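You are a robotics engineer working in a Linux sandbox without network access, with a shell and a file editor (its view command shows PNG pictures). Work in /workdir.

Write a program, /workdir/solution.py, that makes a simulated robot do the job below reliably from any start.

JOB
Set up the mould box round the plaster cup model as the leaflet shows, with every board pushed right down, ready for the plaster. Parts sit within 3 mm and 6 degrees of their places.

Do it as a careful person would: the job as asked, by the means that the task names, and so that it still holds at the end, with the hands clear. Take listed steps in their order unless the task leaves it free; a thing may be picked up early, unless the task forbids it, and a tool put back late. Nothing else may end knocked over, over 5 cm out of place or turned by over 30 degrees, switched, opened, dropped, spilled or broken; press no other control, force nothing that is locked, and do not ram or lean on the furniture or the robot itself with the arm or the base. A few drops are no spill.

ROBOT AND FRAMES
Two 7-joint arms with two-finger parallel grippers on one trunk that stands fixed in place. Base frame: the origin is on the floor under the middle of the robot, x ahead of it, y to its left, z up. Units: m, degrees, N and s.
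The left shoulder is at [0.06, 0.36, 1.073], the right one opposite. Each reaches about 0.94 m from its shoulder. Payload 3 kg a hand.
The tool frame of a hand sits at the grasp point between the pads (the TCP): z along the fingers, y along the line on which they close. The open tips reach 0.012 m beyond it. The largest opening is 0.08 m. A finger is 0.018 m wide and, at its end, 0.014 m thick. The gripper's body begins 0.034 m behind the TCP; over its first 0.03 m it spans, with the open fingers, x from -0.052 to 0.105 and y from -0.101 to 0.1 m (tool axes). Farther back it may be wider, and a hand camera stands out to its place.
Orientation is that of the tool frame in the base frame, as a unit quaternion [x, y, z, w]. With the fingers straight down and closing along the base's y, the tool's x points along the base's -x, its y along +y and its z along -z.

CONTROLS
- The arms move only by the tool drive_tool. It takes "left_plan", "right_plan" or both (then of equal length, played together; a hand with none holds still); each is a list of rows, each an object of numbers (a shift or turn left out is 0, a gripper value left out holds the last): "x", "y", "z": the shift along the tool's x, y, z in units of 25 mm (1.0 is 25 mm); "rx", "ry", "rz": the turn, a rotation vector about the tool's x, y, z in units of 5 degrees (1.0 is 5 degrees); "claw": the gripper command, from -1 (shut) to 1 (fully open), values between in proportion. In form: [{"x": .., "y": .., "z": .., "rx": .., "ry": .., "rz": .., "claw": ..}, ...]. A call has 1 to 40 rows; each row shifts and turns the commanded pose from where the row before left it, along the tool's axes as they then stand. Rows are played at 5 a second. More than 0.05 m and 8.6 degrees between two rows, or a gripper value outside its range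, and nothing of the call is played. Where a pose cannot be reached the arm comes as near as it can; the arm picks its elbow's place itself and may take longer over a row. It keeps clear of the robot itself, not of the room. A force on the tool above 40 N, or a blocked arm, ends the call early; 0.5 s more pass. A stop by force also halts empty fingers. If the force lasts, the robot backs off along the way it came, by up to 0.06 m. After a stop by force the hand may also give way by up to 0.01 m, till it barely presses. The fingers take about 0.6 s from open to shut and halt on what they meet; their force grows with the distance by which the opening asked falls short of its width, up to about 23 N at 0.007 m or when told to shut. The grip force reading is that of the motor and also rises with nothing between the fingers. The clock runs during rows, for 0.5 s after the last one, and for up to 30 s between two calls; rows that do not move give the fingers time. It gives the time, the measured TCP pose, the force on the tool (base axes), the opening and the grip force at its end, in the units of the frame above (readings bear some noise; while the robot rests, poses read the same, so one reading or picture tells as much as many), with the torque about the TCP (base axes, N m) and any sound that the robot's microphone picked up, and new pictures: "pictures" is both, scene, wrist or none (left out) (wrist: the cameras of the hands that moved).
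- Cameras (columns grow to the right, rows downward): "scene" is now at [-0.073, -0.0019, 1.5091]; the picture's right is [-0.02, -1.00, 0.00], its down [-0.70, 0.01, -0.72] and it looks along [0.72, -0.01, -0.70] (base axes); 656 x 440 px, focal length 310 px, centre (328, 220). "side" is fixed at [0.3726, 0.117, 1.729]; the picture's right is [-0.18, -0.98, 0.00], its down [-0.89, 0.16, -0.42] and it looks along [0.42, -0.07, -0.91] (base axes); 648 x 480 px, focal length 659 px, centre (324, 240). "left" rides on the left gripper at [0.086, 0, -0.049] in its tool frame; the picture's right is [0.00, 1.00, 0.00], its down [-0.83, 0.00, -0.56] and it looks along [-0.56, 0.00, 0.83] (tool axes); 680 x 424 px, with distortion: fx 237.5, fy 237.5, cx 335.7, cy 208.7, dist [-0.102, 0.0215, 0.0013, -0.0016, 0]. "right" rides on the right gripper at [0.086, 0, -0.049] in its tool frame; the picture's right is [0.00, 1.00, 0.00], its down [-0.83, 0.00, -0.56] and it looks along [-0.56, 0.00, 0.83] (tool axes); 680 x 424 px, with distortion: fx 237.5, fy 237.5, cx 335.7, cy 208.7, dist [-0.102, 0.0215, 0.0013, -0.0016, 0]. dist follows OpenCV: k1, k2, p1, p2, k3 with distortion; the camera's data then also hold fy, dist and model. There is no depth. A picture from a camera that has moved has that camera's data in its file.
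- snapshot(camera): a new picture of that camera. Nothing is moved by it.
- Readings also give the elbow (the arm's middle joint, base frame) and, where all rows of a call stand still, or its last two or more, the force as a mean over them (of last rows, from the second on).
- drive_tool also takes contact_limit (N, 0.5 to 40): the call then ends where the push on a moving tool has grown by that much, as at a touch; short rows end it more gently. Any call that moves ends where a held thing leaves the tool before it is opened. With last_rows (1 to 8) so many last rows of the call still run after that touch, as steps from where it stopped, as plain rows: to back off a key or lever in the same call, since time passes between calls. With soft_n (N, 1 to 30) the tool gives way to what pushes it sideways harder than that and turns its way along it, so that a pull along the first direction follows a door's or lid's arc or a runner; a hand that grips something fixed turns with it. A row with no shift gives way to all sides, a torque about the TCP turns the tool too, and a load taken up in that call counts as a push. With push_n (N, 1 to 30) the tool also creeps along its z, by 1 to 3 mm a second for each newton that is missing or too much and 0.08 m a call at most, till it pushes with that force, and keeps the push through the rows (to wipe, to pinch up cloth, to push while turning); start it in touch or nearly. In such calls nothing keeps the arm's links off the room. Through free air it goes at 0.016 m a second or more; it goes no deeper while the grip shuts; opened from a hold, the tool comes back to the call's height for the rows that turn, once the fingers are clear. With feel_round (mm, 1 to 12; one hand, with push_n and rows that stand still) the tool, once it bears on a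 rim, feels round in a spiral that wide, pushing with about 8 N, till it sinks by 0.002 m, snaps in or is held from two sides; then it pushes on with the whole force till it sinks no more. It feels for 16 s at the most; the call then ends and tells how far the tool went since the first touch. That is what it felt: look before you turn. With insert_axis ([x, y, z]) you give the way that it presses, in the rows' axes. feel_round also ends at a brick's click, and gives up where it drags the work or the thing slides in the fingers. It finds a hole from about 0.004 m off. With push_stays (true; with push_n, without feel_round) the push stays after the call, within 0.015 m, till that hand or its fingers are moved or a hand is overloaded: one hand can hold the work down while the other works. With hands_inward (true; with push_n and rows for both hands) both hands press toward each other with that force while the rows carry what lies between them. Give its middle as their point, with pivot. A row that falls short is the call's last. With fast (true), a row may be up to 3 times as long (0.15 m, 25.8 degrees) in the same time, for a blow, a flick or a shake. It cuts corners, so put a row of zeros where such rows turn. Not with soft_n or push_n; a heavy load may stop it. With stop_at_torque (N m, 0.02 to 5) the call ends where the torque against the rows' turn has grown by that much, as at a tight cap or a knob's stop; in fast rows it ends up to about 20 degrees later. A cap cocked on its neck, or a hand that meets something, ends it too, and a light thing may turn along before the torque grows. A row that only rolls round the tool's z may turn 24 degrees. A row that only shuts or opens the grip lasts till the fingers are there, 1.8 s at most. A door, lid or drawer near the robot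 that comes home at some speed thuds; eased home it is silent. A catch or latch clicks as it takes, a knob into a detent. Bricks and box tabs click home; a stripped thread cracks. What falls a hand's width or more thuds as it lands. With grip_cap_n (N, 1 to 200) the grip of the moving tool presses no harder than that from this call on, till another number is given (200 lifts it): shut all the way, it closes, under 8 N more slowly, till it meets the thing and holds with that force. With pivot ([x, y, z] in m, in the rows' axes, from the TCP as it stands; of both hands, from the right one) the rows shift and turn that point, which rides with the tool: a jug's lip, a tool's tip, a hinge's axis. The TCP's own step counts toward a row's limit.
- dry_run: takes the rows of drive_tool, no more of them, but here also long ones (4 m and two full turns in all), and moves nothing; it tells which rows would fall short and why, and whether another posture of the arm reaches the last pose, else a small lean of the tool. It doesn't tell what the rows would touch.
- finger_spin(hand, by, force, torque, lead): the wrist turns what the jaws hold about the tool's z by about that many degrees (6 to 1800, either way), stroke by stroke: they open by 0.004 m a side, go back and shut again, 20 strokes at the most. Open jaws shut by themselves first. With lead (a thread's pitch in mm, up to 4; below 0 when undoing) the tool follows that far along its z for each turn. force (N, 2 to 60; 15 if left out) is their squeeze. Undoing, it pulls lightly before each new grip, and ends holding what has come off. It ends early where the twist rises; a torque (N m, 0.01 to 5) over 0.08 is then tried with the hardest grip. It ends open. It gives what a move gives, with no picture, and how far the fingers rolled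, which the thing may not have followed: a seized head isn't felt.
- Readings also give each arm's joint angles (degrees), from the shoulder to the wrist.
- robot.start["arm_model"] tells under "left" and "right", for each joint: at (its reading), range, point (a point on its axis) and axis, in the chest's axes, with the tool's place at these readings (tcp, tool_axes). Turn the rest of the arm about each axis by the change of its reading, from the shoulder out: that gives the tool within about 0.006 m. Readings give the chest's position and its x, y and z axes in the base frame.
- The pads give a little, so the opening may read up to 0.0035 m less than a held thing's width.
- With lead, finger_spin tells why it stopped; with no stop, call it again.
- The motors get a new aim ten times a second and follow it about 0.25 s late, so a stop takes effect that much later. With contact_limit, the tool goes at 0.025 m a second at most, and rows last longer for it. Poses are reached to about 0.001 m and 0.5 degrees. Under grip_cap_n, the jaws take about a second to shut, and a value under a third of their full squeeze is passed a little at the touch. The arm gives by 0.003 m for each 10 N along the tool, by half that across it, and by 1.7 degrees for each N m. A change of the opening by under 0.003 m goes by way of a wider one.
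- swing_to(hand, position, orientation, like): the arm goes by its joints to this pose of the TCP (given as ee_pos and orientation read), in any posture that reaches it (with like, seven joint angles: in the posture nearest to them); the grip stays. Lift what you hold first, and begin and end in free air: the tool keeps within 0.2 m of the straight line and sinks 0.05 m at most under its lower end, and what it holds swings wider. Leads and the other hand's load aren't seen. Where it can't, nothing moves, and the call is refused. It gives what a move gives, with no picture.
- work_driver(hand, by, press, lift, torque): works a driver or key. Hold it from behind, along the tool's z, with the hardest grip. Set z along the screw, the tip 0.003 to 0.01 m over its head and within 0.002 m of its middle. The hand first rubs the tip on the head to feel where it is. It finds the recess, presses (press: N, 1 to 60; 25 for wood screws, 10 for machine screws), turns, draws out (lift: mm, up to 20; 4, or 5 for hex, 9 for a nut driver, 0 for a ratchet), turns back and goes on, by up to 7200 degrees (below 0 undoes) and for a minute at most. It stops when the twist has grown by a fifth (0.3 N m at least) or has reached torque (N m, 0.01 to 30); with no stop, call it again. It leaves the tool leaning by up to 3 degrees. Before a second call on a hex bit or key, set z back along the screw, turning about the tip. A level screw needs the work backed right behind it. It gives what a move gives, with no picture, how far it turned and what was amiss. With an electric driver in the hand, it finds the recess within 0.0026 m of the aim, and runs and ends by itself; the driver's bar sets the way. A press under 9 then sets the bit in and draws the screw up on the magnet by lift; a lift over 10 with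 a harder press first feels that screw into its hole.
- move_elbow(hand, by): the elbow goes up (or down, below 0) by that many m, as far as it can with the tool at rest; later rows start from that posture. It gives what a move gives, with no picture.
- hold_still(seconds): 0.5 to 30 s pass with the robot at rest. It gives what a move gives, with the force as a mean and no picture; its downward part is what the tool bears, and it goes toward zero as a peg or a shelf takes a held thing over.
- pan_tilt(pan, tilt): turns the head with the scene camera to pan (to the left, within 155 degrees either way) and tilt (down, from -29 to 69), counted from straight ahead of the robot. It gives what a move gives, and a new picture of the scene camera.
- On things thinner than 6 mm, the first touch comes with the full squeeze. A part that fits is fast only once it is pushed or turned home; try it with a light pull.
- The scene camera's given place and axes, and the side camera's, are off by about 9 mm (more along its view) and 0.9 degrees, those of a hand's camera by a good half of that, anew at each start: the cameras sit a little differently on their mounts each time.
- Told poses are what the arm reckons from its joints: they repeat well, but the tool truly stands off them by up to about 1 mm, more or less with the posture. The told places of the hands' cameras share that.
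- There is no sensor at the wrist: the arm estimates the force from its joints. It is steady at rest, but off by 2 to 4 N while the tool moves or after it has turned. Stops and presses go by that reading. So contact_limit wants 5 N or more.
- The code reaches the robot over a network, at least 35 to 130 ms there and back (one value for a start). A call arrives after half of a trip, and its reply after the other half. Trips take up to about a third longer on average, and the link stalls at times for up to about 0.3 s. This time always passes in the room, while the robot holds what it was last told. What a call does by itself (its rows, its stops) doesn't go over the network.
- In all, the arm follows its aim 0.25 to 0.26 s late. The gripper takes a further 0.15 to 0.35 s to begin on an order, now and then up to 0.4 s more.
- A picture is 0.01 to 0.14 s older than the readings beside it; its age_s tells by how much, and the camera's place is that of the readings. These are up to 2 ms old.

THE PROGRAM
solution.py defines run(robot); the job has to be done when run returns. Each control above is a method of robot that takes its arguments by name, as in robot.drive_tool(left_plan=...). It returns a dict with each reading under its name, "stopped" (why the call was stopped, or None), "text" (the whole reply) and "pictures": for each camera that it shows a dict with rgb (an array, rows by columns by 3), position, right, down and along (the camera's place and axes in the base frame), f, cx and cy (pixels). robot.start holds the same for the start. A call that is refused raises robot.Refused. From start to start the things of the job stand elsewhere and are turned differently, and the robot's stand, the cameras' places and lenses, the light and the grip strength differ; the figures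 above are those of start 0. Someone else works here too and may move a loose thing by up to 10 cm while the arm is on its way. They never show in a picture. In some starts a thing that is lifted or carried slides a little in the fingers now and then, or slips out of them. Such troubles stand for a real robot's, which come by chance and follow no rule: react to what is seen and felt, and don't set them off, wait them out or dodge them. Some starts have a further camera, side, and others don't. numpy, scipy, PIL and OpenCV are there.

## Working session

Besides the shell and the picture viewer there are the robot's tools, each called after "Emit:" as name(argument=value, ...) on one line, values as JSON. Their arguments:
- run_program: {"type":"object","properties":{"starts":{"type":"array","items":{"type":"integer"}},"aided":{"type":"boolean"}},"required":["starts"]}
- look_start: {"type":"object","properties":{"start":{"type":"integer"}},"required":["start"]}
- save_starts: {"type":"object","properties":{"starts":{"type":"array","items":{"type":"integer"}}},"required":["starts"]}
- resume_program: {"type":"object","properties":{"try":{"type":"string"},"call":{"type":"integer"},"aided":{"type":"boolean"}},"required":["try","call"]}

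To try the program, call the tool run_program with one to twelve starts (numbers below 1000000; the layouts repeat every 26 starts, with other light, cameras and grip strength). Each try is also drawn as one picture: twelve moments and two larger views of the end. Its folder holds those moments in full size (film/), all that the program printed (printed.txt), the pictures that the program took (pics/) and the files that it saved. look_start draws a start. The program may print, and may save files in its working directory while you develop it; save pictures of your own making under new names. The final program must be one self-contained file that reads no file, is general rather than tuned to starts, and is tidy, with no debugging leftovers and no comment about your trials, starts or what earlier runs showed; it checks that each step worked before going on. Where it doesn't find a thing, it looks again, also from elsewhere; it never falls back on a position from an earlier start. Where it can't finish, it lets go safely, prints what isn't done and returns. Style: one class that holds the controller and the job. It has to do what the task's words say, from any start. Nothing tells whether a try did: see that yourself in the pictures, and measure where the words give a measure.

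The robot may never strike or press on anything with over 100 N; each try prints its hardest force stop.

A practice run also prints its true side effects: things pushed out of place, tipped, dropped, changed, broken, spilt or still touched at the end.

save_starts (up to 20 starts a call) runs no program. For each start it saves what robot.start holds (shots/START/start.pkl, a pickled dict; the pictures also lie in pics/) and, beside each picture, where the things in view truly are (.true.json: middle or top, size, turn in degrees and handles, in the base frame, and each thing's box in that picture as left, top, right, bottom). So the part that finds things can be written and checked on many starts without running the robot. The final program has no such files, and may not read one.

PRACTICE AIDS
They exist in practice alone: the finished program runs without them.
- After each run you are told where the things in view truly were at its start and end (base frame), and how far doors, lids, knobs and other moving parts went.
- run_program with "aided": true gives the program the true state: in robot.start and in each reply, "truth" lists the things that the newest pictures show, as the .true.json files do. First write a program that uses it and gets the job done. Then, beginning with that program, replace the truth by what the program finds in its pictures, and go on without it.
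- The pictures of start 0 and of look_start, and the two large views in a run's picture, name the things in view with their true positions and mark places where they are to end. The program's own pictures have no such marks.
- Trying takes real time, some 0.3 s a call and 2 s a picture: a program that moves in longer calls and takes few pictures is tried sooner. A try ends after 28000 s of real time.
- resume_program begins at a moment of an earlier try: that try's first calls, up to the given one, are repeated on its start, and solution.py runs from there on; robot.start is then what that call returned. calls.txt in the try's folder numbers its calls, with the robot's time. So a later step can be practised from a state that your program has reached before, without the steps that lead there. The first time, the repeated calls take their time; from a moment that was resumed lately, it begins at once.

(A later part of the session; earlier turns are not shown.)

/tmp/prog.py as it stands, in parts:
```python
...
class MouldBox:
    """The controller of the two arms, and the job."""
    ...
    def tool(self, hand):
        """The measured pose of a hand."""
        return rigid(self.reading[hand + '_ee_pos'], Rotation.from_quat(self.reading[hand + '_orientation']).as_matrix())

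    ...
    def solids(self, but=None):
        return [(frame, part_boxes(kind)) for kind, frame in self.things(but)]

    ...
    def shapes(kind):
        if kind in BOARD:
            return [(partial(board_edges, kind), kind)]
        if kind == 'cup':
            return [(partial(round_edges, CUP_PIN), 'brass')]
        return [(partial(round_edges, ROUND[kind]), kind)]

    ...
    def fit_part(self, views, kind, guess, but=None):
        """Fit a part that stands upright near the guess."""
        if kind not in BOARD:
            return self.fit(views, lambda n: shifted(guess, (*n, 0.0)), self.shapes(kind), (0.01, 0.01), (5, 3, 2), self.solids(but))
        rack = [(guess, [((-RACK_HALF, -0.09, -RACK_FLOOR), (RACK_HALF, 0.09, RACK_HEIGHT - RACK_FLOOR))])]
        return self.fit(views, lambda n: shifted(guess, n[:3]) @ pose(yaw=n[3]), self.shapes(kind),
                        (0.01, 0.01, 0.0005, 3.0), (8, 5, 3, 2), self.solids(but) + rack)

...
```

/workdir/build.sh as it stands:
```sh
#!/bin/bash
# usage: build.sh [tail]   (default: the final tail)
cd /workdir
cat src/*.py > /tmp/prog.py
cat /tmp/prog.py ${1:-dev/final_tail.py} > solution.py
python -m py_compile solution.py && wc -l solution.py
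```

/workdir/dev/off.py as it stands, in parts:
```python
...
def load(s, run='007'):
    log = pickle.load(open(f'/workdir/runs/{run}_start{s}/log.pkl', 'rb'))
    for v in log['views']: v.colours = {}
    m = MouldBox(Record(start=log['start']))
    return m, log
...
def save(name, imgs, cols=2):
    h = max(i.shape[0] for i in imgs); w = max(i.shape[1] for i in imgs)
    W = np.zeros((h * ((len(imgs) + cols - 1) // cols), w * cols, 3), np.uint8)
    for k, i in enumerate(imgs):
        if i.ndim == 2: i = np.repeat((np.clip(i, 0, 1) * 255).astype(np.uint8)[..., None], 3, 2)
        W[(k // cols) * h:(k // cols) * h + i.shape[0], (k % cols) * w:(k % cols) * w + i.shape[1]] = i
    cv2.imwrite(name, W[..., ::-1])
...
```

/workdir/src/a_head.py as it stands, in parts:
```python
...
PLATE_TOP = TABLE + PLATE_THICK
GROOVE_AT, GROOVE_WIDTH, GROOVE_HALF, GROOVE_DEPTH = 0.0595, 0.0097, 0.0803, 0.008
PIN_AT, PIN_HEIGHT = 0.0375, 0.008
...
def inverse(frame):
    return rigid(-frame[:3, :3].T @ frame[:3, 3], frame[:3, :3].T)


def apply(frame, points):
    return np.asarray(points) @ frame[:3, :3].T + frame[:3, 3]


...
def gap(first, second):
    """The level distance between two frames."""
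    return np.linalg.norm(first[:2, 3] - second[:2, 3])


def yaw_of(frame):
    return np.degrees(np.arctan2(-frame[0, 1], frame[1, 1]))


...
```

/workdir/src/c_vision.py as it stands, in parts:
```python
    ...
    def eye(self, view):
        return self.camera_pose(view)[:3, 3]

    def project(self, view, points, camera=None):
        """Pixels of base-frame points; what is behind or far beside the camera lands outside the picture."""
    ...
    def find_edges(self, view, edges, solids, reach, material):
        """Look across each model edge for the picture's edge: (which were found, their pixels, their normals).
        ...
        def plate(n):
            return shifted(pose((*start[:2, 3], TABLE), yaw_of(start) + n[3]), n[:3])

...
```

```bash
cd /workdir; grep -v '\[view' runs/008_start0/notes.txt | cut -c1-420
```

```text
  12   18.3 calibrated right True [0.7825 0.0474 0.7399] -1.1180
  23   39.3 calibrated left True [0.7822 0.0474 0.7397] -0.8843
  34   52.7 survey {} [('key', [0.646, 0.167]), ('key', [0.852, 0.247]), ('key', [0.818, 0.172]), ('key', [0.779, 0.175]), ('collar', [0.76, 0.305]), ('cup', [0.621, 0.101]), ('ring', [0.63, 0.022]), ('pale', [0.758, -0.116]), ('pale', [0.756, -0.19]), ('dark', [0.758, -0.152]), ('dark', [0.755, -0.226]), ('bar', [0.76, -0.078])]
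  34   52.7 slide [-0.036  0.012  0.   ] ('left', np.float64(0.3333633005271484))
  40   71.3 grasp spindle None (([ 0.0004, -0.0003,  0.0002]), ([-0.141 , -0.1808,  0.2159])) 0.0118 [ 2.  -0.6  0.9]
  41   73.1 slid None [ 5.4 -2.  -1. ]
  44   76.2 STEP key ('left', np.float64(0.4038551121057959))
  46   79.9 hover key [0.0004 0.     0.    ]
  49   85.2 grasp key None (([-0.0003,  0.0001, -0.0005]), ([-0.2683,  0.0453,  0.0642])) 0.0179 [0.9 0.2 0.4]
  53   89.9 over seat True [-0.     -0.0002 -0.    ] 0.0661 0.0179
  55   91.9 settled (([-0.0002,  0.0004,  0.0002]), ([ 0.1252, -0.0009,  0.0421])) [0.8 0.  0.1]
  56   93.7   ! drive_tool stopped in row 6 (left hand): the force on the tool changed by as much as was asked; the commanded pose now lies on the row's line, as far along as the tool got None
  56   93.7 inserted stopped in row 6 (left hand): the force on the tool changed by as much as was asked; the commanded pose now lies on the row's line, as far along as the tool got (([-0.0001,  0.0001, -0.0045]), ([ 0.1252, -0.0009,  0.0421])) [ 0.1 -0.4 -0.2]
  57   96.3   ! drive_tool stopped in row 3 (left hand): it sank and bears again, or is held from two sides; the commanded pose is now the measured one None
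  57   96.3 felt time: 96.3
left_ee_pos: [0.7864, 0.0219, 0.7791]
left_orientation: [0.48, 0.872, -0.041, 0.08]
left_ft_force: [-1.1, -0.4, 2.2]
left_mean force: [-2.51, 0.35, 7.15]
left_moment: [0.17, 0.01, 0.01]
left_opening: 0.0179
left_grip_force: 22.8
left_joint angles: [15.9, 67.0, 13.6, 59.2, -9.0, 46.2, -31.5]
left_elbow: [0.3648, 0.2532, 1.1221]
right_ee_pos: [0.4194, -0.3803, 1.0695]
right_orientation: [0.001, 1.0, -0.001, -0.001]
right_ft_force: [0.3, 0.1, 0.9]
right_mean force: [-0.34, -0.15, 0.23]
r (([ 0.0004, -0.0007,  0.0008]), ([ 0.3139,  0.5584, -0.0348]))
  61   99.1 STEP key ('left', np.float64(0.4078955183939125))
  63  102.7 hover key [ 0.0005 -0.0001  0.    ]
  65  107.1 grasp key None (([-0.0004,  0.0001, -0.0006]), ([-0.0872,  0.004 ,  0.2412])) 0.0182 [-1.5 -0.2  0.3]
  69  111.7 over seat True [-0.0001  0.0001 -0.0002] 0.0568 0.0182
  72  114.7 settled (([ 0.0002, -0.0004, -0.0003]), ([-0.185 , -0.0137, -0.2585])) [-0.1  0.   0.3]
  73  116.5 inserted None (([ 0.0006, -0.0002, -0.0002]), ([-0.185 , -0.0137, -0.2585])) [ 0.1 -1.5  2.3]
  77  119.2 STEP key ('left', np.float64(2.5374447442931016))
  79  122.0 hover key [ 0.0007 -0.0004  0.    ]
  82  127.4 grasp key None (([ 0.    , -0.    , -0.0002]), ([ 0.1986, -0.1147, -0.0978])) 0.0176 [ 1.  -0.6  0.7]
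  86  132.0 over seat True [-0.0003 -0.0003  0.0002] 0.0200 0.0176
  88  134.0 settled (([-0.0005,  0.    , -0.0002]), ([0.0442, 0.1607, 0.137 ])) [ 0.9  0.4 -1. ]
  89  135.8 inserted None (([-0.0007, -0.0001,  0.0001]), ([0.0442, 0.1607, 0.137 ])) [-0.3  0.3  0.8]
  93  138.5 STEP key ('left', np.float64(0.29215518369795096))
  95  141.6 hover key [ 0.0006 -0.0006  0.    ]
  98  146.9 grasp key None (([-0.0002, -0.0002,  0.0003]), ([-0.3242, -0.1621,  0.1621])) 0.0174 [ 0.1 -1.3  0.4]
 102  151.3 over seat True [0.0005 0.0004 0.0001] -0.1213 0.0174
 104  153.4 settled (([-0.0005,  0.0005,  0.0003]), ([ 0.0132, -0.1128,  0.0385])) [-1.7 -1.9  0.7]
 105  155.1 inserted None (([-0.0008,  0.0008,  0.0002]), ([ 0.0132, -0.1128,  0.0385])) [ 0.6 -0.3  1.8]
 109  158.1 STEP collar ('left', np.float64(0.2504786076666866))
 111  161.8 hover collar [ 0.0007 -0.0002  0.    ]
 114  167.7 grasp collar None (([-0.0002, -0.0001,  0.0003]), ([-0.0438, -0.1058,  0.0282])) 0.0580 [-0.3  0.  -0.8]
 118  172.9 over seat True [-0.0002 -0.0001 -0.0004] 0.0515 0.0580
 120  174.9 settled (([ 0.0003, -0.0001, -0.0004]), ([0.0087, 0.0994, 0.0904])) [-1.  -0.3 -1.5]
 121  177.8 inserted None (([-0.0001,  0.0001, -0.0003]), ([0.0087, 0.0994, 0.0904])) [0.  0.2 2.4]
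 125  180.8 STEP cup ('left', np.float64(0.04016833781299818))
 127  184.7 hover cup [0.0002 0.0001 0.    ]
 131  191.5 grasp cup None (([-0.    ,  0.0004, -0.0002]), ([ 0.0837, -0.2422,  0.1741])) 0.0515 [ 0.3 -0.1  0.9]
 135  196.7 over seat True [ 0.0001  0.0003 -0.0001] 0.0081 0.0515
 136  197.7 settled (([-0.0005,  0.0005,  0.0005]), ([-0.3461, -0.1026,  0.0985])) [ 1.4 -0.3 -0.4]
 137  200.1 inserted None (([-0.0003,  0.0007, -0.0002]), ([-0.0935, -0.1464,  0.2585])) [0.2 1.1 2.4]
 141  202.9 STEP ring ('left', np.float64(0.049212729506767576))
 143  206.6 hover ring None
 154  218.6 survey {} [('ring', [0.63, 0.023]), ('pale', [0.758, -0.115]), ('pale', [0.756, -0.19]), ('dark', [0.758, -0.152]), ('dark', [0.755, -0.227]), ('bar', [0.759, -0.078])]
 154  218.6 STEP ring ('left', np.float64(0.04918172373340642))
 156  228.4 hover ring None
 168  241.4 survey {} [('ring', [0.63, 0.022]), ('pale', [0.758, -0.116]), ('pale', [0.756, -0.19]), ('dark', [0.758, -0.153]), ('dark', [0.755, -0.227]), ('bar', [0.76, -0.079])]
 168  241.4 STEP ring ('left', np.float64(0.049207616603027686))
 170  251.2 hover ring None
 181  263.3 survey {} [('ring', [0.63, 0.023]), ('pale', [0.758, -0.115]), ('pale', [0.756, -0.19]), ('dark', [0.757, -0.152]), ('dark', [0.755, -0.227]), ('bar', [0.76, -0.078])]
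 181  263.3 STEP pale ('left', np.float64(3.012427027153871))
 183  273.4 hover pale [-0.0012 -0.0001  0.0001]
 187  279.7 grasp pale None (([-0.0002, -0.0005, -0.0003]), ([-0.1349,  0.1917, -0.1456])) 0.0087 [ 0.7 -0.5  1.2]
 191  286.1 over seat True [ 0.0004 -0.0001 -0.0006] 0.1625 0.0087
 193  288.1 settled (([-0.0002, -0.    ,  0.0005]), ([ 0.0454, -0.0632, -0.1095])) [ 2.4  2.6 -1.8]
 194  289.9   ! drive_tool stopped in row 6 (left hand): the force on the tool changed by as much as was asked; the commanded pose now lies on the row's line, as far along as the tool got None
 194  289.9 inserted stopped in row 6 (left hand): the force on the tool changed by as much as was asked; the commanded pose now lies on the row's line, as far along as the tool got (([-0.0006,  0.0015, -0.006 ]), ([ 0.0454, -0.0632, -0.1095])) [ 1.  -0.1  0.5]
 195  307.0 felt time: 307.0
left_ee_pos: [0.8081, 0.0789, 0.8387]
left_orientation: [0.68, 0.716, -0.116, 0.11]
left_ft_force: [0.5, 0.6, 6.3]
left_mean force: [-0.37, -0.67, 7.48]
left_moment: [0.08, 0.02, -0.29]
left_opening: 0.0087
left_grip_force: 23.2
left_joint angles: [-2.6, 67.9, 36.5, 57.7, -18.6, 56.4, -65.4]
left_elbow: [0.3799, 0.3262, 1.1309]
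right_ee_pos: [0.4192, -0.3803, 1.0695]
right_orientation: [0.001, 1.0, -0.001, -0.001]
right_ft_force: [0.5, 1.9, 2.7]
right_mean force: [-0.08, 1.03, 1.93]
 (([-0.0016, -0.0006, -0.0014]), ([ 0.2233, -0.9365, -0.4608]))
 200  311.4 STEP pale ('right', np.float64(1.880536727257412))
 204  322.7 hover pale [-0.0002  0.0006  0.0005]
 207  328.2 grasp pale None (([-0.0005, -0.0005, -0.    ]), ([ 0.1166,  0.1126, -0.2818])) 0.0087 [-0.3  0.  -0.2]
 211  334.6 over seat True [ 0.0003  0.0003 -0.0003] -0.3355 0.0087
 214  337.6 settled (([-0.0003, -0.0003,  0.0003]), ([ 0.0394, -0.2404, -0.1829])) [ 0.6 -2.  -1.2]
 215  339.2   ! drive_tool stopped in row 5 (right hand): the force on the tool changed by as much as was asked; the commanded pose now lies on the row's line, as far along as the tool got None
 215  339.2 inserted stopped in row 5 (right hand): the force on the tool changed by as much as was asked; the commanded pose now lies on the row's line, as far along as the tool got (([-0.0012, -0.0003, -0.0073]), ([ 0.119 , -0.1579, -0.1828])) [-0.4  0.   0.2]
 216  351.7   ! drive_tool stopped in row 3 (right hand): it sank and bears again, or is held from two sides; the commanded pose is now the measured one None
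 216  351.7 felt time: 351.7
left_ee_pos: [0.4186, 0.3799, 1.0693]
left_orientation: [-0.001, 1.0, -0.001, -0.001]
left_ft_force: [-2.7, -3.0, 1.3]
left_mean force: [-2.59, -2.33, 1.3]
left_moment: [0.44, -0.39, -0.28]
left_opening: 0.0207
left_grip_force: 0.1
left_joint angles: [-34.1, -38.2, 28.3, 150.7, 18.8, 65.4, -19.2]
left_elbow: [-0.0331, 0.25, 1.366]
right_ee_pos: [0.6908, 0.0535, 0.8383]
right_orientation: [0.726, -0.688, -0.014, 0.002]
right_ft_force: [-0.7, 2.1, 1.1]
right_mean force: [-0.74, -0.38,  (([-0.0022,  0.0023, -0.0038]), ([-0.8331, -1.3078, -1.0733]))
 220  354.5 STEP dark ('right', np.float64(1.069554045618523))
 222  359.2 hover dark [ 0.0028  0.0001 -0.0007]
 226  365.5 grasp dark None (([-0.    ,  0.0005, -0.0003]), ([ 0.0462, -0.1309,  0.0227])) 0.0087 [-0.8  1.1  0.2]
 230  371.1 over seat True [-0.0008 -0.0009  0.0003] 0.3065 0.0087
 233  374.1 settled (([-0.0003, -0.0004, -0.0001]), ([-0.1673,  0.1099,  0.2285])) [-0.2 -0.5 -1.3]
 234  377.7   ! drive_tool stopped in row 15 (right hand): the force on the tool changed by as much as was asked; the commanded pose now lies on the row's line, as far along as the tool got None
 234  377.7 inserted stopped in row 15 (right hand): the force on the tool changed by as much as was asked; the commanded pose now lies on the row's line, as far along as the tool got (([-0.0009, -0.0004, -0.0431]), ([-0.1696,  0.224 ,  0.2286])) [-0.8  1.   0.9]
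 235  394.9 felt time: 394.9
left_ee_pos: [0.4185, 0.3799, 1.0693]
left_orientation: [-0.001, 1.0, -0.001, -0.001]
left_ft_force: [-0.8, -2.5, 1.4]
left_mean force: [-1.45, -2.83, 0.98]
left_moment: [0.55, -0.34, -0.38]
left_opening: 0.0207
left_grip_force: 0.0
left_joint angles: [-33.9, -38.2, 28.2, 150.7, 18.8, 65.4, -19.2]
left_elbow: [-0.0329, 0.251, 1.366]
right_ee_pos: [0.7112, 0.1145, 0.8785]
right_orientation: [-0.024, 0.996, 0.006, 0.089]
right_ft_force: [0.4, 1.3, 7.5]
right_mean force: [0.1, -0.32, 7. (([-0.0027,  0.0001, -0.0421]), ([-0.4551,  0.3324, -0.4854]))
 240  399.4 STEP dark ('right', np.float64(0.39098631919661))
 243  404.0 hover dark [-0.0004 -0.0001 -0.0003]
 247  410.5 grasp dark None (([ 0.0002,  0.0002, -0.0003]), ([ 0.002 ,  0.1146, -0.291 ])) 0.0087 [0.5 1.  2.2]
 251  415.2 over seat False [0. 0. 0.] 0.0000 0.0087
 252  416.8 settled (([ 0.0001, -0.0005, -0.    ]), ([0.0022, 0.0001, 0.1363])) [ 1.3 -0.1 -0.5]
 253  420.4   ! drive_tool stopped in row 15 (right hand): the force on the tool changed by as much as was asked; the commanded pose now lies on the row's line, as far along as the tool got None
 253  420.4 inserted stopped in row 15 (right hand): the force on the tool changed by as much as was asked; the commanded pose now lies on the row's line, as far along as the tool got (([ 0.0001, -0.0004, -0.0454]), ([0.0022, 0.0001, 0.1363])) [-0.9  1.   0.2]
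 254  437.5 felt time: 437.5
left_ee_pos: [0.4185, 0.3799, 1.0693]
left_orientation: [-0.001, 1.0, -0.001, -0.001]
left_ft_force: [-3.4, -3.5, 2.1]
left_mean force: [-3.21, -3.09, 1.93]
left_moment: [0.49, -0.42, -0.27]
left_opening: 0.0207
left_grip_force: 0.0
left_joint angles: [-33.8, -38.2, 28.1, 150.7, 18.7, 65.4, -19.1]
left_elbow: [-0.0331, 0.251, 1.3658]
right_ee_pos: [0.7271, -0.0073, 0.8802]
right_orientation: [-0.025, 1.0, 0.003, 0.003]
right_ft_force: [2.9, 6.0, 6.8]
right_mean force: [-0.41, 1.78, 7 (([ 0.0044,  0.0037, -0.0451]), ([-0.3454,  0.2222, -0.5513]))
 259  442.4 STEP bar None
```

View /workdir/runs/008_start0/film.png

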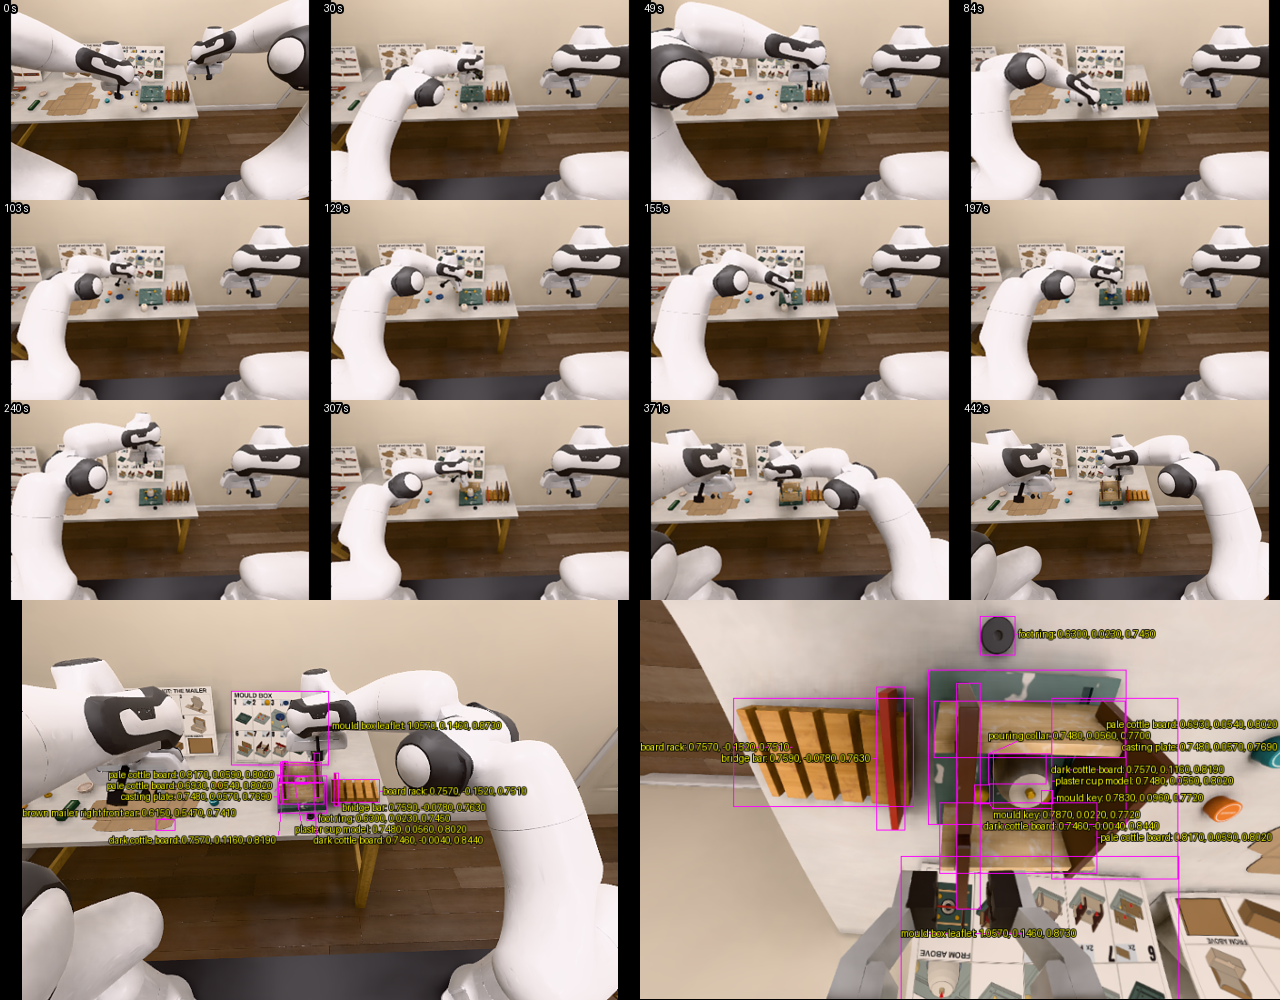

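```bash
cd /workdir && ls -l --time-style=full-iso runs/007_start*/log.pkl runs/006_start0/log.pkl runs/007_start0/solution.py | awk '{print $7, $9}'; ls -l --time-style=full-iso runs/008_start0/pics/*.png | awk '{print $7, $9}' | sed -n '1p;10p;30p;60p;90p'; grep -n 'view' runs/008_start0/notes.txt | sed -n '44,48p;62,95p' | tr -s ' ' | tr '\n' ' '; ls runs/008_start0/pics/*.png | xargs -n1 basename | tail -24 | tr '\n' ' '
```

```text
21:55:19.347395951 runs/007_start0/log.pkl
21:53:38.198747540 runs/007_start0/solution.py
21:54:25.303393976 runs/007_start1/log.pkl
21:55:45.459396905 runs/007_start11/log.pkl
21:55:48.923397032 runs/007_start12/log.pkl
21:55:14.259395765 runs/007_start14/log.pkl
21:54:25.951393999 runs/007_start18/log.pkl
21:55:19.183395945 runs/007_start20/log.pkl
21:54:17.347393685 runs/007_start21/log.pkl
21:54:21.619393841 runs/007_start22/log.pkl
21:55:51.315397119 runs/007_start24/log.pkl
21:55:11.715395672 runs/007_start4/log.pkl
21:55:50.995397108 runs/007_start8/log.pkl
00:00:00.000000000 runs/008_start0/pics/000_left.png
00:00:00.000000000 runs/008_start0/pics/018_left.png
00:00:00.000000000 runs/008_start0/pics/090_left.png
00:00:00.000000000 runs/008_start0/pics/188_left.png
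100: [view 43 call 132] 101: [view 44 call 135] 105: [view 45 call 138] 106: [view 46 call 141] 108: [view 47 call 143] 129: [view 61 call 175] 130: [view 62 call 177] 131: [view 63 call 179] 132: [view 64 call 181] 135: [view 65 call 183] 138: [view 66 call 188] 139: [view 67 call 191] 159: [view 68 call 196] 160: [view 69 call 200] 162: [view 70 call 204] 165: [view 71 call 208] 166: [view 72 call 211] 186: [view 73 call 217] 187: [view 74 call 220] 189: [view 75 call 222] 192: [view 76 call 227] 193: [view 77 call 230] 212: [view 78 call 236] 213: [view 79 call 240] 215: [view 80 call 243] 218: [view 81 call 248] 219: [view 82 call 251] 238: [view 83 call 255] 239: [view 84 call 259] 204_left.png 206_left.png 208_left.png 210_left.png 213_left.png 218_left.png 221_left.png 228_left.png 232_left.png 236_right.png 241_right.png 244_right.png 251_right.png 254_right.png 256_right.png 261_right.png 265_right.png 272_right.png 276_right.png 279_right.png 284_right.png 287_right.png 292_right.png 297_right.png ls: cannot access 'runs/006_start0/log.pkl': No such file or directory
```

```bash
cd /workdir/dev && cat >> off.py <<'EOF'
class Log:
    def __init__(self, run, s):
        d = pickle.load(open(f'/workdir/runs/{int(run):03d}_start{s}/log.pkl', 'rb'))
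        self.d, self.log, self.start = d, d['log'], d['start']
    def at(self, i):
        import copy
        e = self.log[i]; m = MouldBox(Record(start=self.start))
        vars(m).update(copy.deepcopy(e['state'])); m.clutter = e['clutter']
        v = copy.copy(e['view']); v.colours = {}
        if v.tool is not None:
            h = v.camera
            m.reading[h + '_ee_pos'] = v.tool[:3, 3]; m.reading[h + '_orientation'] = Rotation.from_matrix(v.tool[:3, :3]).as_quat(); m.reading[h + '_opening'] = v.opening
        return m, v
def label(im, text):
    im = np.ascontiguousarray(im); cv2.putText(im, str(text), (4, 16), cv2.FONT_HERSHEY_SIMPLEX, 0.55, (255, 0, 255), 1, cv2.LINE_AA); return im
EOF
cat > vw.py <<'EOF'
# usage: vw.py run start cols scale idx[@l,t,r,b]...
from off import *
L = Log(sys.argv[1], sys.argv[2]); ims = []
for a in sys.argv[5:]:
    i, _, box = a.partition('@'); im = L.log[int(i)]['view'].rgb
    if box: l, t, r, b = map(int, box.split(',')); im = im[t:b, l:r]
    sc = float(sys.argv[4]); ims.append(label(cv2.resize(im, None, fx=sc, fy=sc, interpolation=cv2.INTER_CUBIC if sc > 1 else cv2.INTER_AREA), i))
save('/tmp/m.png', ims, int(sys.argv[3]))
EOF
python vw.py 8 0 3 0.85 47 65 66 67 68 69 72 73 74 75 77 79
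```

```text
(no output)
```

View /tmp/m.png

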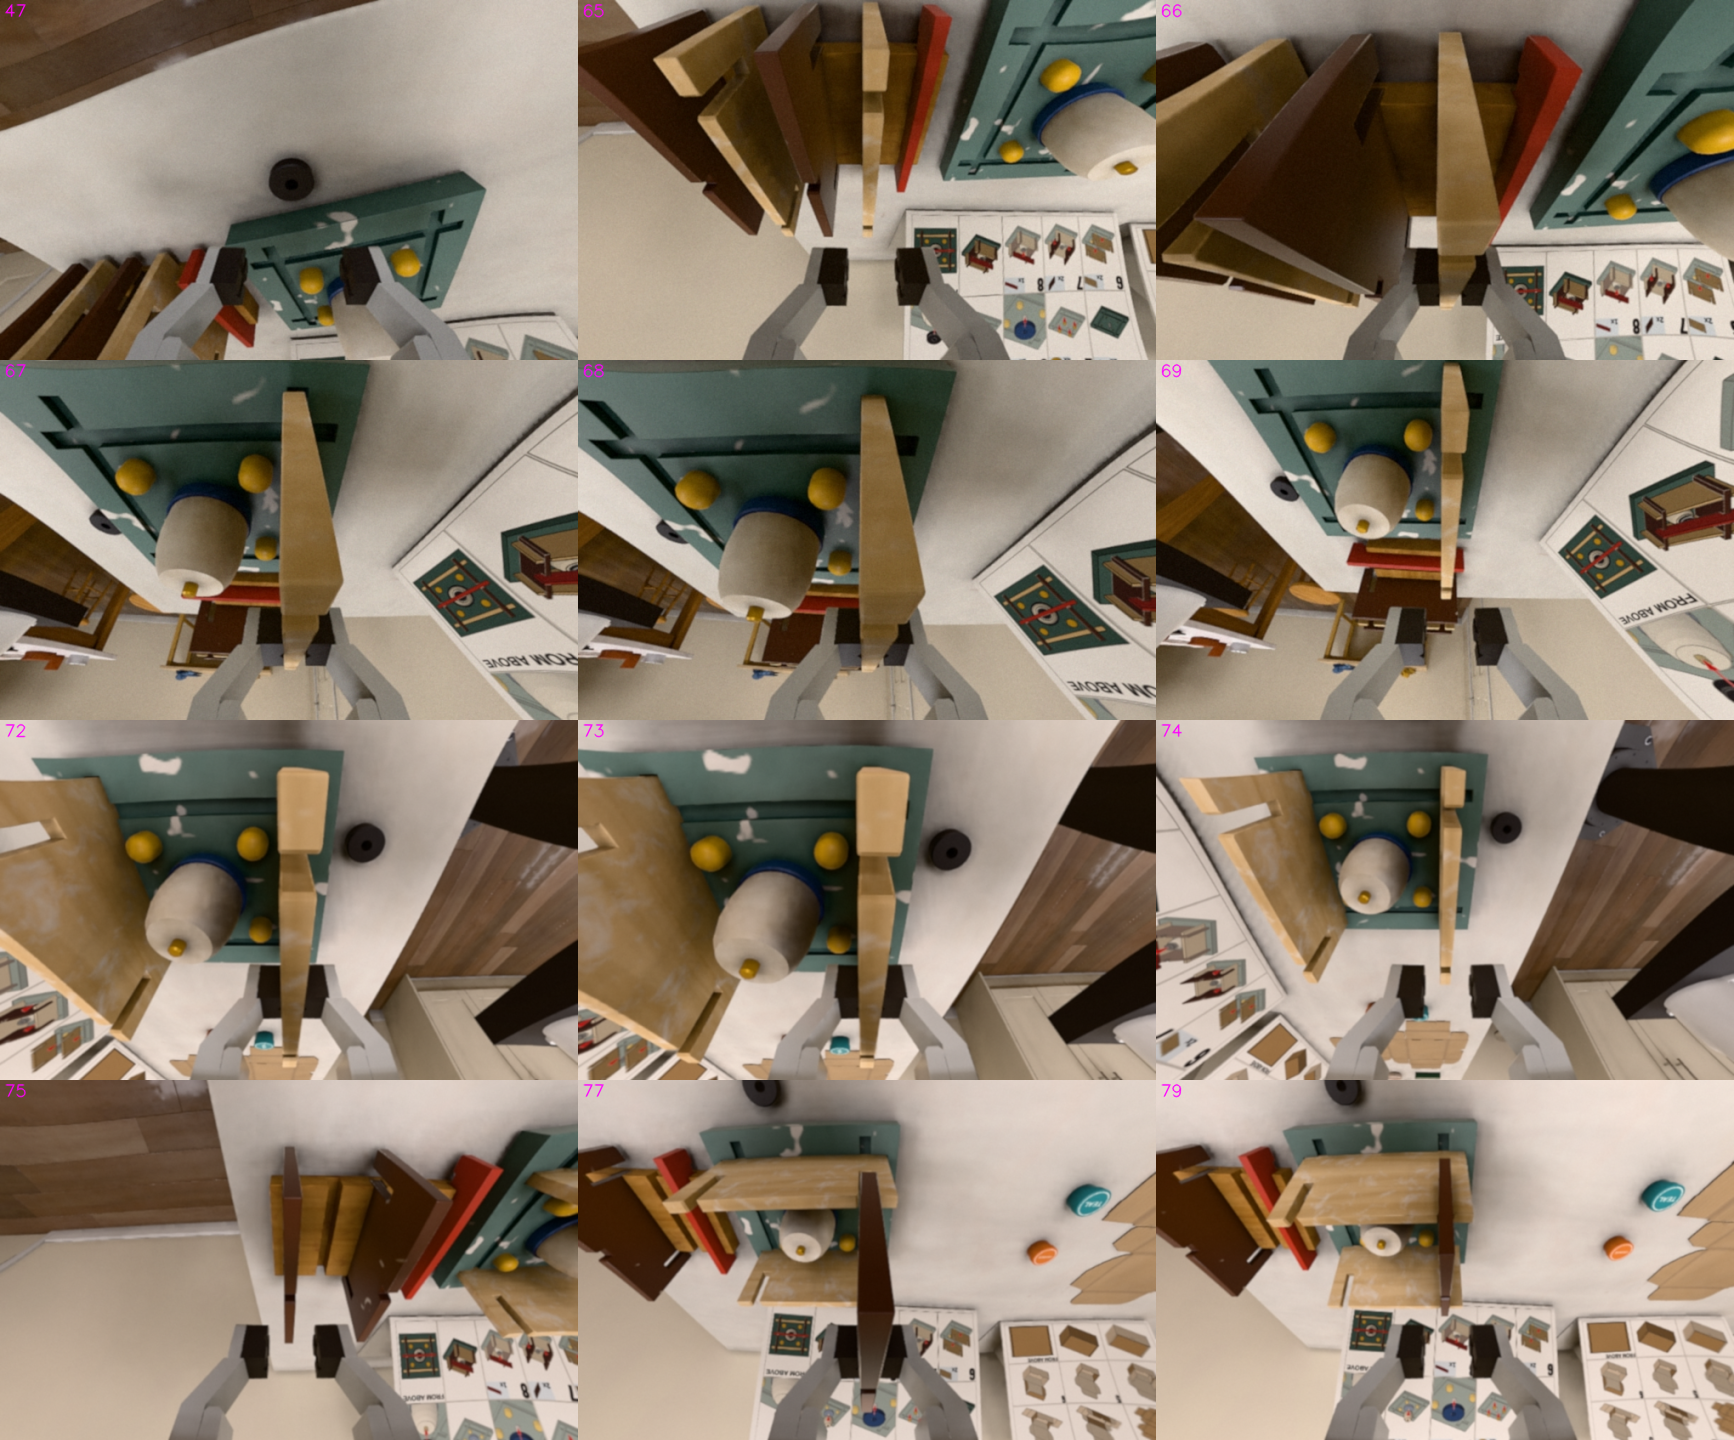

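```bash
cd /workdir/dev && python - <<'EOF'
from off import *
L = Log(8, 0)
for i in (47, 67, 68, 69, 72, 73, 74, 75, 77, 78, 79):
    t = L.log[i]['truth']; m, v = L.at(i)
    t = t['things'] if isinstance(t, dict) else t
    print(i, 'plate', m.plate[:3, 3], '%.2f' % yaw_of(m.plate), 'tcp', v.tool[:3, 3])
    for x in t:
        if ('cottle' in x['name'] and x['centre'][1] > -0.05) or 'plate' in x['name']: print('    ', x['name'][:5], x['centre'], x['size'], x['yaw'], x['tilt'], x['foot_top_z'])
EOF
sed -n '225,232p' ../runs/008_start0/calls.txt | cut -c1-250
```

```text
47 plate [0.7479 0.0574 0.7396] 2.34 tcp [0.6299 0.0225 0.8144]
     casti [0.748, 0.057, 0.769] [0.18, 0.18, 0.058] -88.0 0 [0.74, 0.798]
67 plate [0.7474 0.0573 0.7404] 2.18 tcp [0.8051 0.0795 0.854 ]
     casti [0.748, 0.057, 0.769] [0.18, 0.18, 0.058] -88.0 0 [0.74, 0.798]
     pale  [0.806, 0.06, 0.815] [0.16, 0.009, 0.085] -88.0 0 [0.772, 0.858]
68 plate [0.7478 0.0572 0.7398] 2.34 tcp [0.8081 0.0789 0.8387]
     casti [0.748, 0.057, 0.769] [0.18, 0.18, 0.058] -88.0 0 [0.74, 0.798]
     pale  [0.808, 0.06, 0.802] [0.16, 0.009, 0.085] -88.0 1 [0.759, 0.844]
69 plate [0.7478 0.0572 0.7398] 2.34 tcp [0.807  0.0775 0.8987]
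     casti [0.748, 0.057, 0.769] [0.18, 0.18, 0.058] -88.0 0 [0.74, 0.798]
     pale  [0.807, 0.06, 0.801] [0.16, 0.009, 0.085] -88.0 0 [0.759, 0.844]
72 plate [0.7478 0.0572 0.7398] 2.34 tcp [0.6879 0.0551 0.8504]
     casti [0.748, 0.057, 0.769] [0.18, 0.18, 0.058] -88.0 0 [0.74, 0.798]
     pale  [0.807, 0.06, 0.801] [0.16, 0.009, 0.085] -88.0 0 [0.759, 0.844]
     pale  [0.688, 0.054, 0.814] [0.16, 0.009, 0.085] 92.0 0 [0.771, 0.856]
73 plate [0.7481 0.0575 0.7395] 2.01 tcp [0.6908 0.0535 0.8383]
     casti [0.748, 0.057, 0.769] [0.18, 0.18, 0.058] -87.0 0 [0.74, 0.798]
     pale  [0.807, 0.06, 0.801] [0.16, 0.009, 0.085] -87.0 0 [0.759, 0.844]
     pale  [0.69, 0.053, 0.802] [0.16, 0.009, 0.085] 93.0 2 [0.759, 0.846]
74 plate [0.7481 0.0575 0.7395] 2.01 tcp [0.6916 0.0531 0.898 ]
     casti [0.748, 0.057, 0.769] [0.18, 0.18, 0.058] -87.0 0 [0.74, 0.798]
     pale  [0.807, 0.06, 0.801] [0.16, 0.009, 0.085] -87.0 0 [0.759, 0.844]
     pale  [0.689, 0.053, 0.801] [0.16, 0.009, 0.085] 93.0 0 [0.759, 0.844]
75 plate [0.7481 0.0575 0.7395] 2.01 tcp [ 0.7191 -0.2258  0.8842]
     casti [0.748, 0.057, 0.769] [0.18, 0.18, 0.058] -87.0 0 [0.74, 0.798]
     pale  [0.807, 0.06, 0.801] [0.16, 0.009, 0.085] -87.0 0 [0.759, 0.844]
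     pale  [0.689, 0.053, 0.801] [0.16, 0.009, 0.085] 93.0 0 [0.759, 0.844]
77 plate [0.7481 0.0575 0.7395] 2.01 tcp [0.7099 0.1152 0.9301]
     casti [0.748, 0.057, 0.769] [0.18, 0.18, 0.058] -87.0 0 [0.74, 0.798]
     pale  [0.807, 0.06, 0.801] [0.16, 0.009, 0.085] -87.0 0 [0.759, 0.844]
     pale  [0.689, 0.053, 0.801] [0.16, 0.009, 0.085] 93.0 0 [0.759, 0.844]
     dark  [0.743, 0.116, 0.894] [0.16, 0.009, 0.085] 2.0 0 [0.852, 0.937]
78 plate [0.7473 0.0566 0.7398] 2.31 tcp [0.7112 0.1145 0.8785]
     casti [0.748, 0.057, 0.769] [0.18, 0.18, 0.058] -87.0 0 [0.74, 0.798]
     pale  [0.808, 0.059, 0.802] [0.16, 0.009, 0.085] -87.0 1 [0.759, 0.844]
     pale  [0.693, 0.055, 0.802] [0.16, 0.009, 0.085] 93.0 6 [0.759, 0.844]
     dark  [0.744, 0.116, 0.844] [0.16, 0.009, 0.085] 3.0 0 [0.801, 0.886]
79 plate [0.7473 0.0566 0.7398] 2.31 tcp [0.7107 0.1143 0.9382]
     casti [0.748, 0.057, 0.769] [0.18, 0.18, 0.058] -87.0 0 [0.74, 0.798]
     pale  [0.818, 0.06, 0.801] [0.16, 0.009, 0.085] -87.0 16 [0.759, 0.843]
     pale  [0.698, 0.055, 0.801] [0.16, 0.009, 0.085] 93.0 14 [0.759, 0.843]
     dark  [0.761, 0.117, 0.824] [0.16, 0.009, 0.085] 2.0 18 [0.76, 0.889]
225 364.5 s drive_tool
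226 365.5 s drive_tool
227 365.6 s snapshot
228 366.9 s drive_tool
229 371.1 s drive_tool
230 371.2 s snapshot
231 372.2 s drive_tool
232 373.1 s drive_tool
```

```bash
cd /workdir && sed -i 's/0.0595, 0.0097, 0.0803, 0.008/0.0595, 0.0097, 0.0803, 0.005/' src/a_head.py
cd dev && cat >> off.py <<'EOF'
def overlay(m, v, kind, frame, solids=(), sc=4, pad=14, reach=2, shapes=None, box=None):
    P = []; im = cv2.resize(v.rgb, None, fx=sc, fy=sc, interpolation=cv2.INTER_CUBIC)
    im = (255 * (im / 255.0) ** 0.7).astype(np.uint8)
    for sh, mat in shapes or m.shapes(kind):
        p, tg, o = sh(apply(inverse(frame), m.eye(v))); R = frame[:3, :3].T
        seen, good, px, nrm = m.find_edges(v, (apply(frame, p), tg @ R, o @ R), list(solids), reach, mat)
        mp = m.project(v, apply(frame, p)); P.append(mp[seen])
        for q, col in [(q, (255, 0, 255)) for q in mp[seen]] + [(q, (0, 255, 0)) for q in px[good]]:
            cv2.circle(im, tuple(((q + .5) * sc - .5).round().astype(int).tolist()), 1, col, -1)
    P = np.vstack(P); lo = np.maximum(P.min(0) - pad, 0).astype(int) * sc; hi = (P.max(0) + pad).astype(int) * sc
    if box: lo, hi = np.array(box[:2]) * sc, np.array(box[2:]) * sc
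    return im[lo[1]:hi[1], lo[0]:hi[0]]
EOF
python - <<'EOF'
from off import *
L = Log(8, 0); ims = []
for i, kind in ((65, 'pale'), (70, 'pale'), (75, 'dark'), (80, 'dark')):
    m, v = L.at(i)
    part = min([p for p in m.loose if p.kind == kind], key=lambda p: gap(p.frame, v.tool))
    f = m.fit_part([v], kind, part.frame, part)
    print(i, part.frame[:3, 3], f.numbers, f.share, [x['centre'] for x in L.log[i]['truth'] if kind in x['name']])
    ims.append(overlay(m, v, kind, f.frame, m.solids(part), sc=4, pad=22))
for i, kind in ((71, 'pale'), (76, 'dark'), (81, 'dark')):
    m, v = L.at(i)
    ims.append(overlay(m, v, kind, v.tool @ inverse(m.load.grip), sc=3, pad=22, reach=5))
save('/tmp/m.png', ims, 7)
EOF
```

```text
65 [ 0.7584 -0.1154  0.7458] [-0.0012 -0.0001  0.0001 -0.1172] 0.9171597633136095 [[0.758, -0.115, 0.788], [0.755, -0.189, 0.788]]
70 [ 0.7562 -0.1897  0.7455] [-0.0002  0.0006  0.0005 -0.2616] 0.9459459459459459 [[0.807, 0.06, 0.801], [0.755, -0.189, 0.788]]
75 [ 0.7555 -0.2266  0.7443] [ 0.0028  0.0001 -0.0007  0.0225] 0.7245508982035929 [[0.757, -0.152, 0.788], [0.754, -0.226, 0.788]]
80 [ 0.7575 -0.1521  0.7455] [-0.0004 -0.0001 -0.0003 -0.2031] 0.5748502994011976 [[0.757, -0.152, 0.788], [0.761, 0.117, 0.824]]
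```

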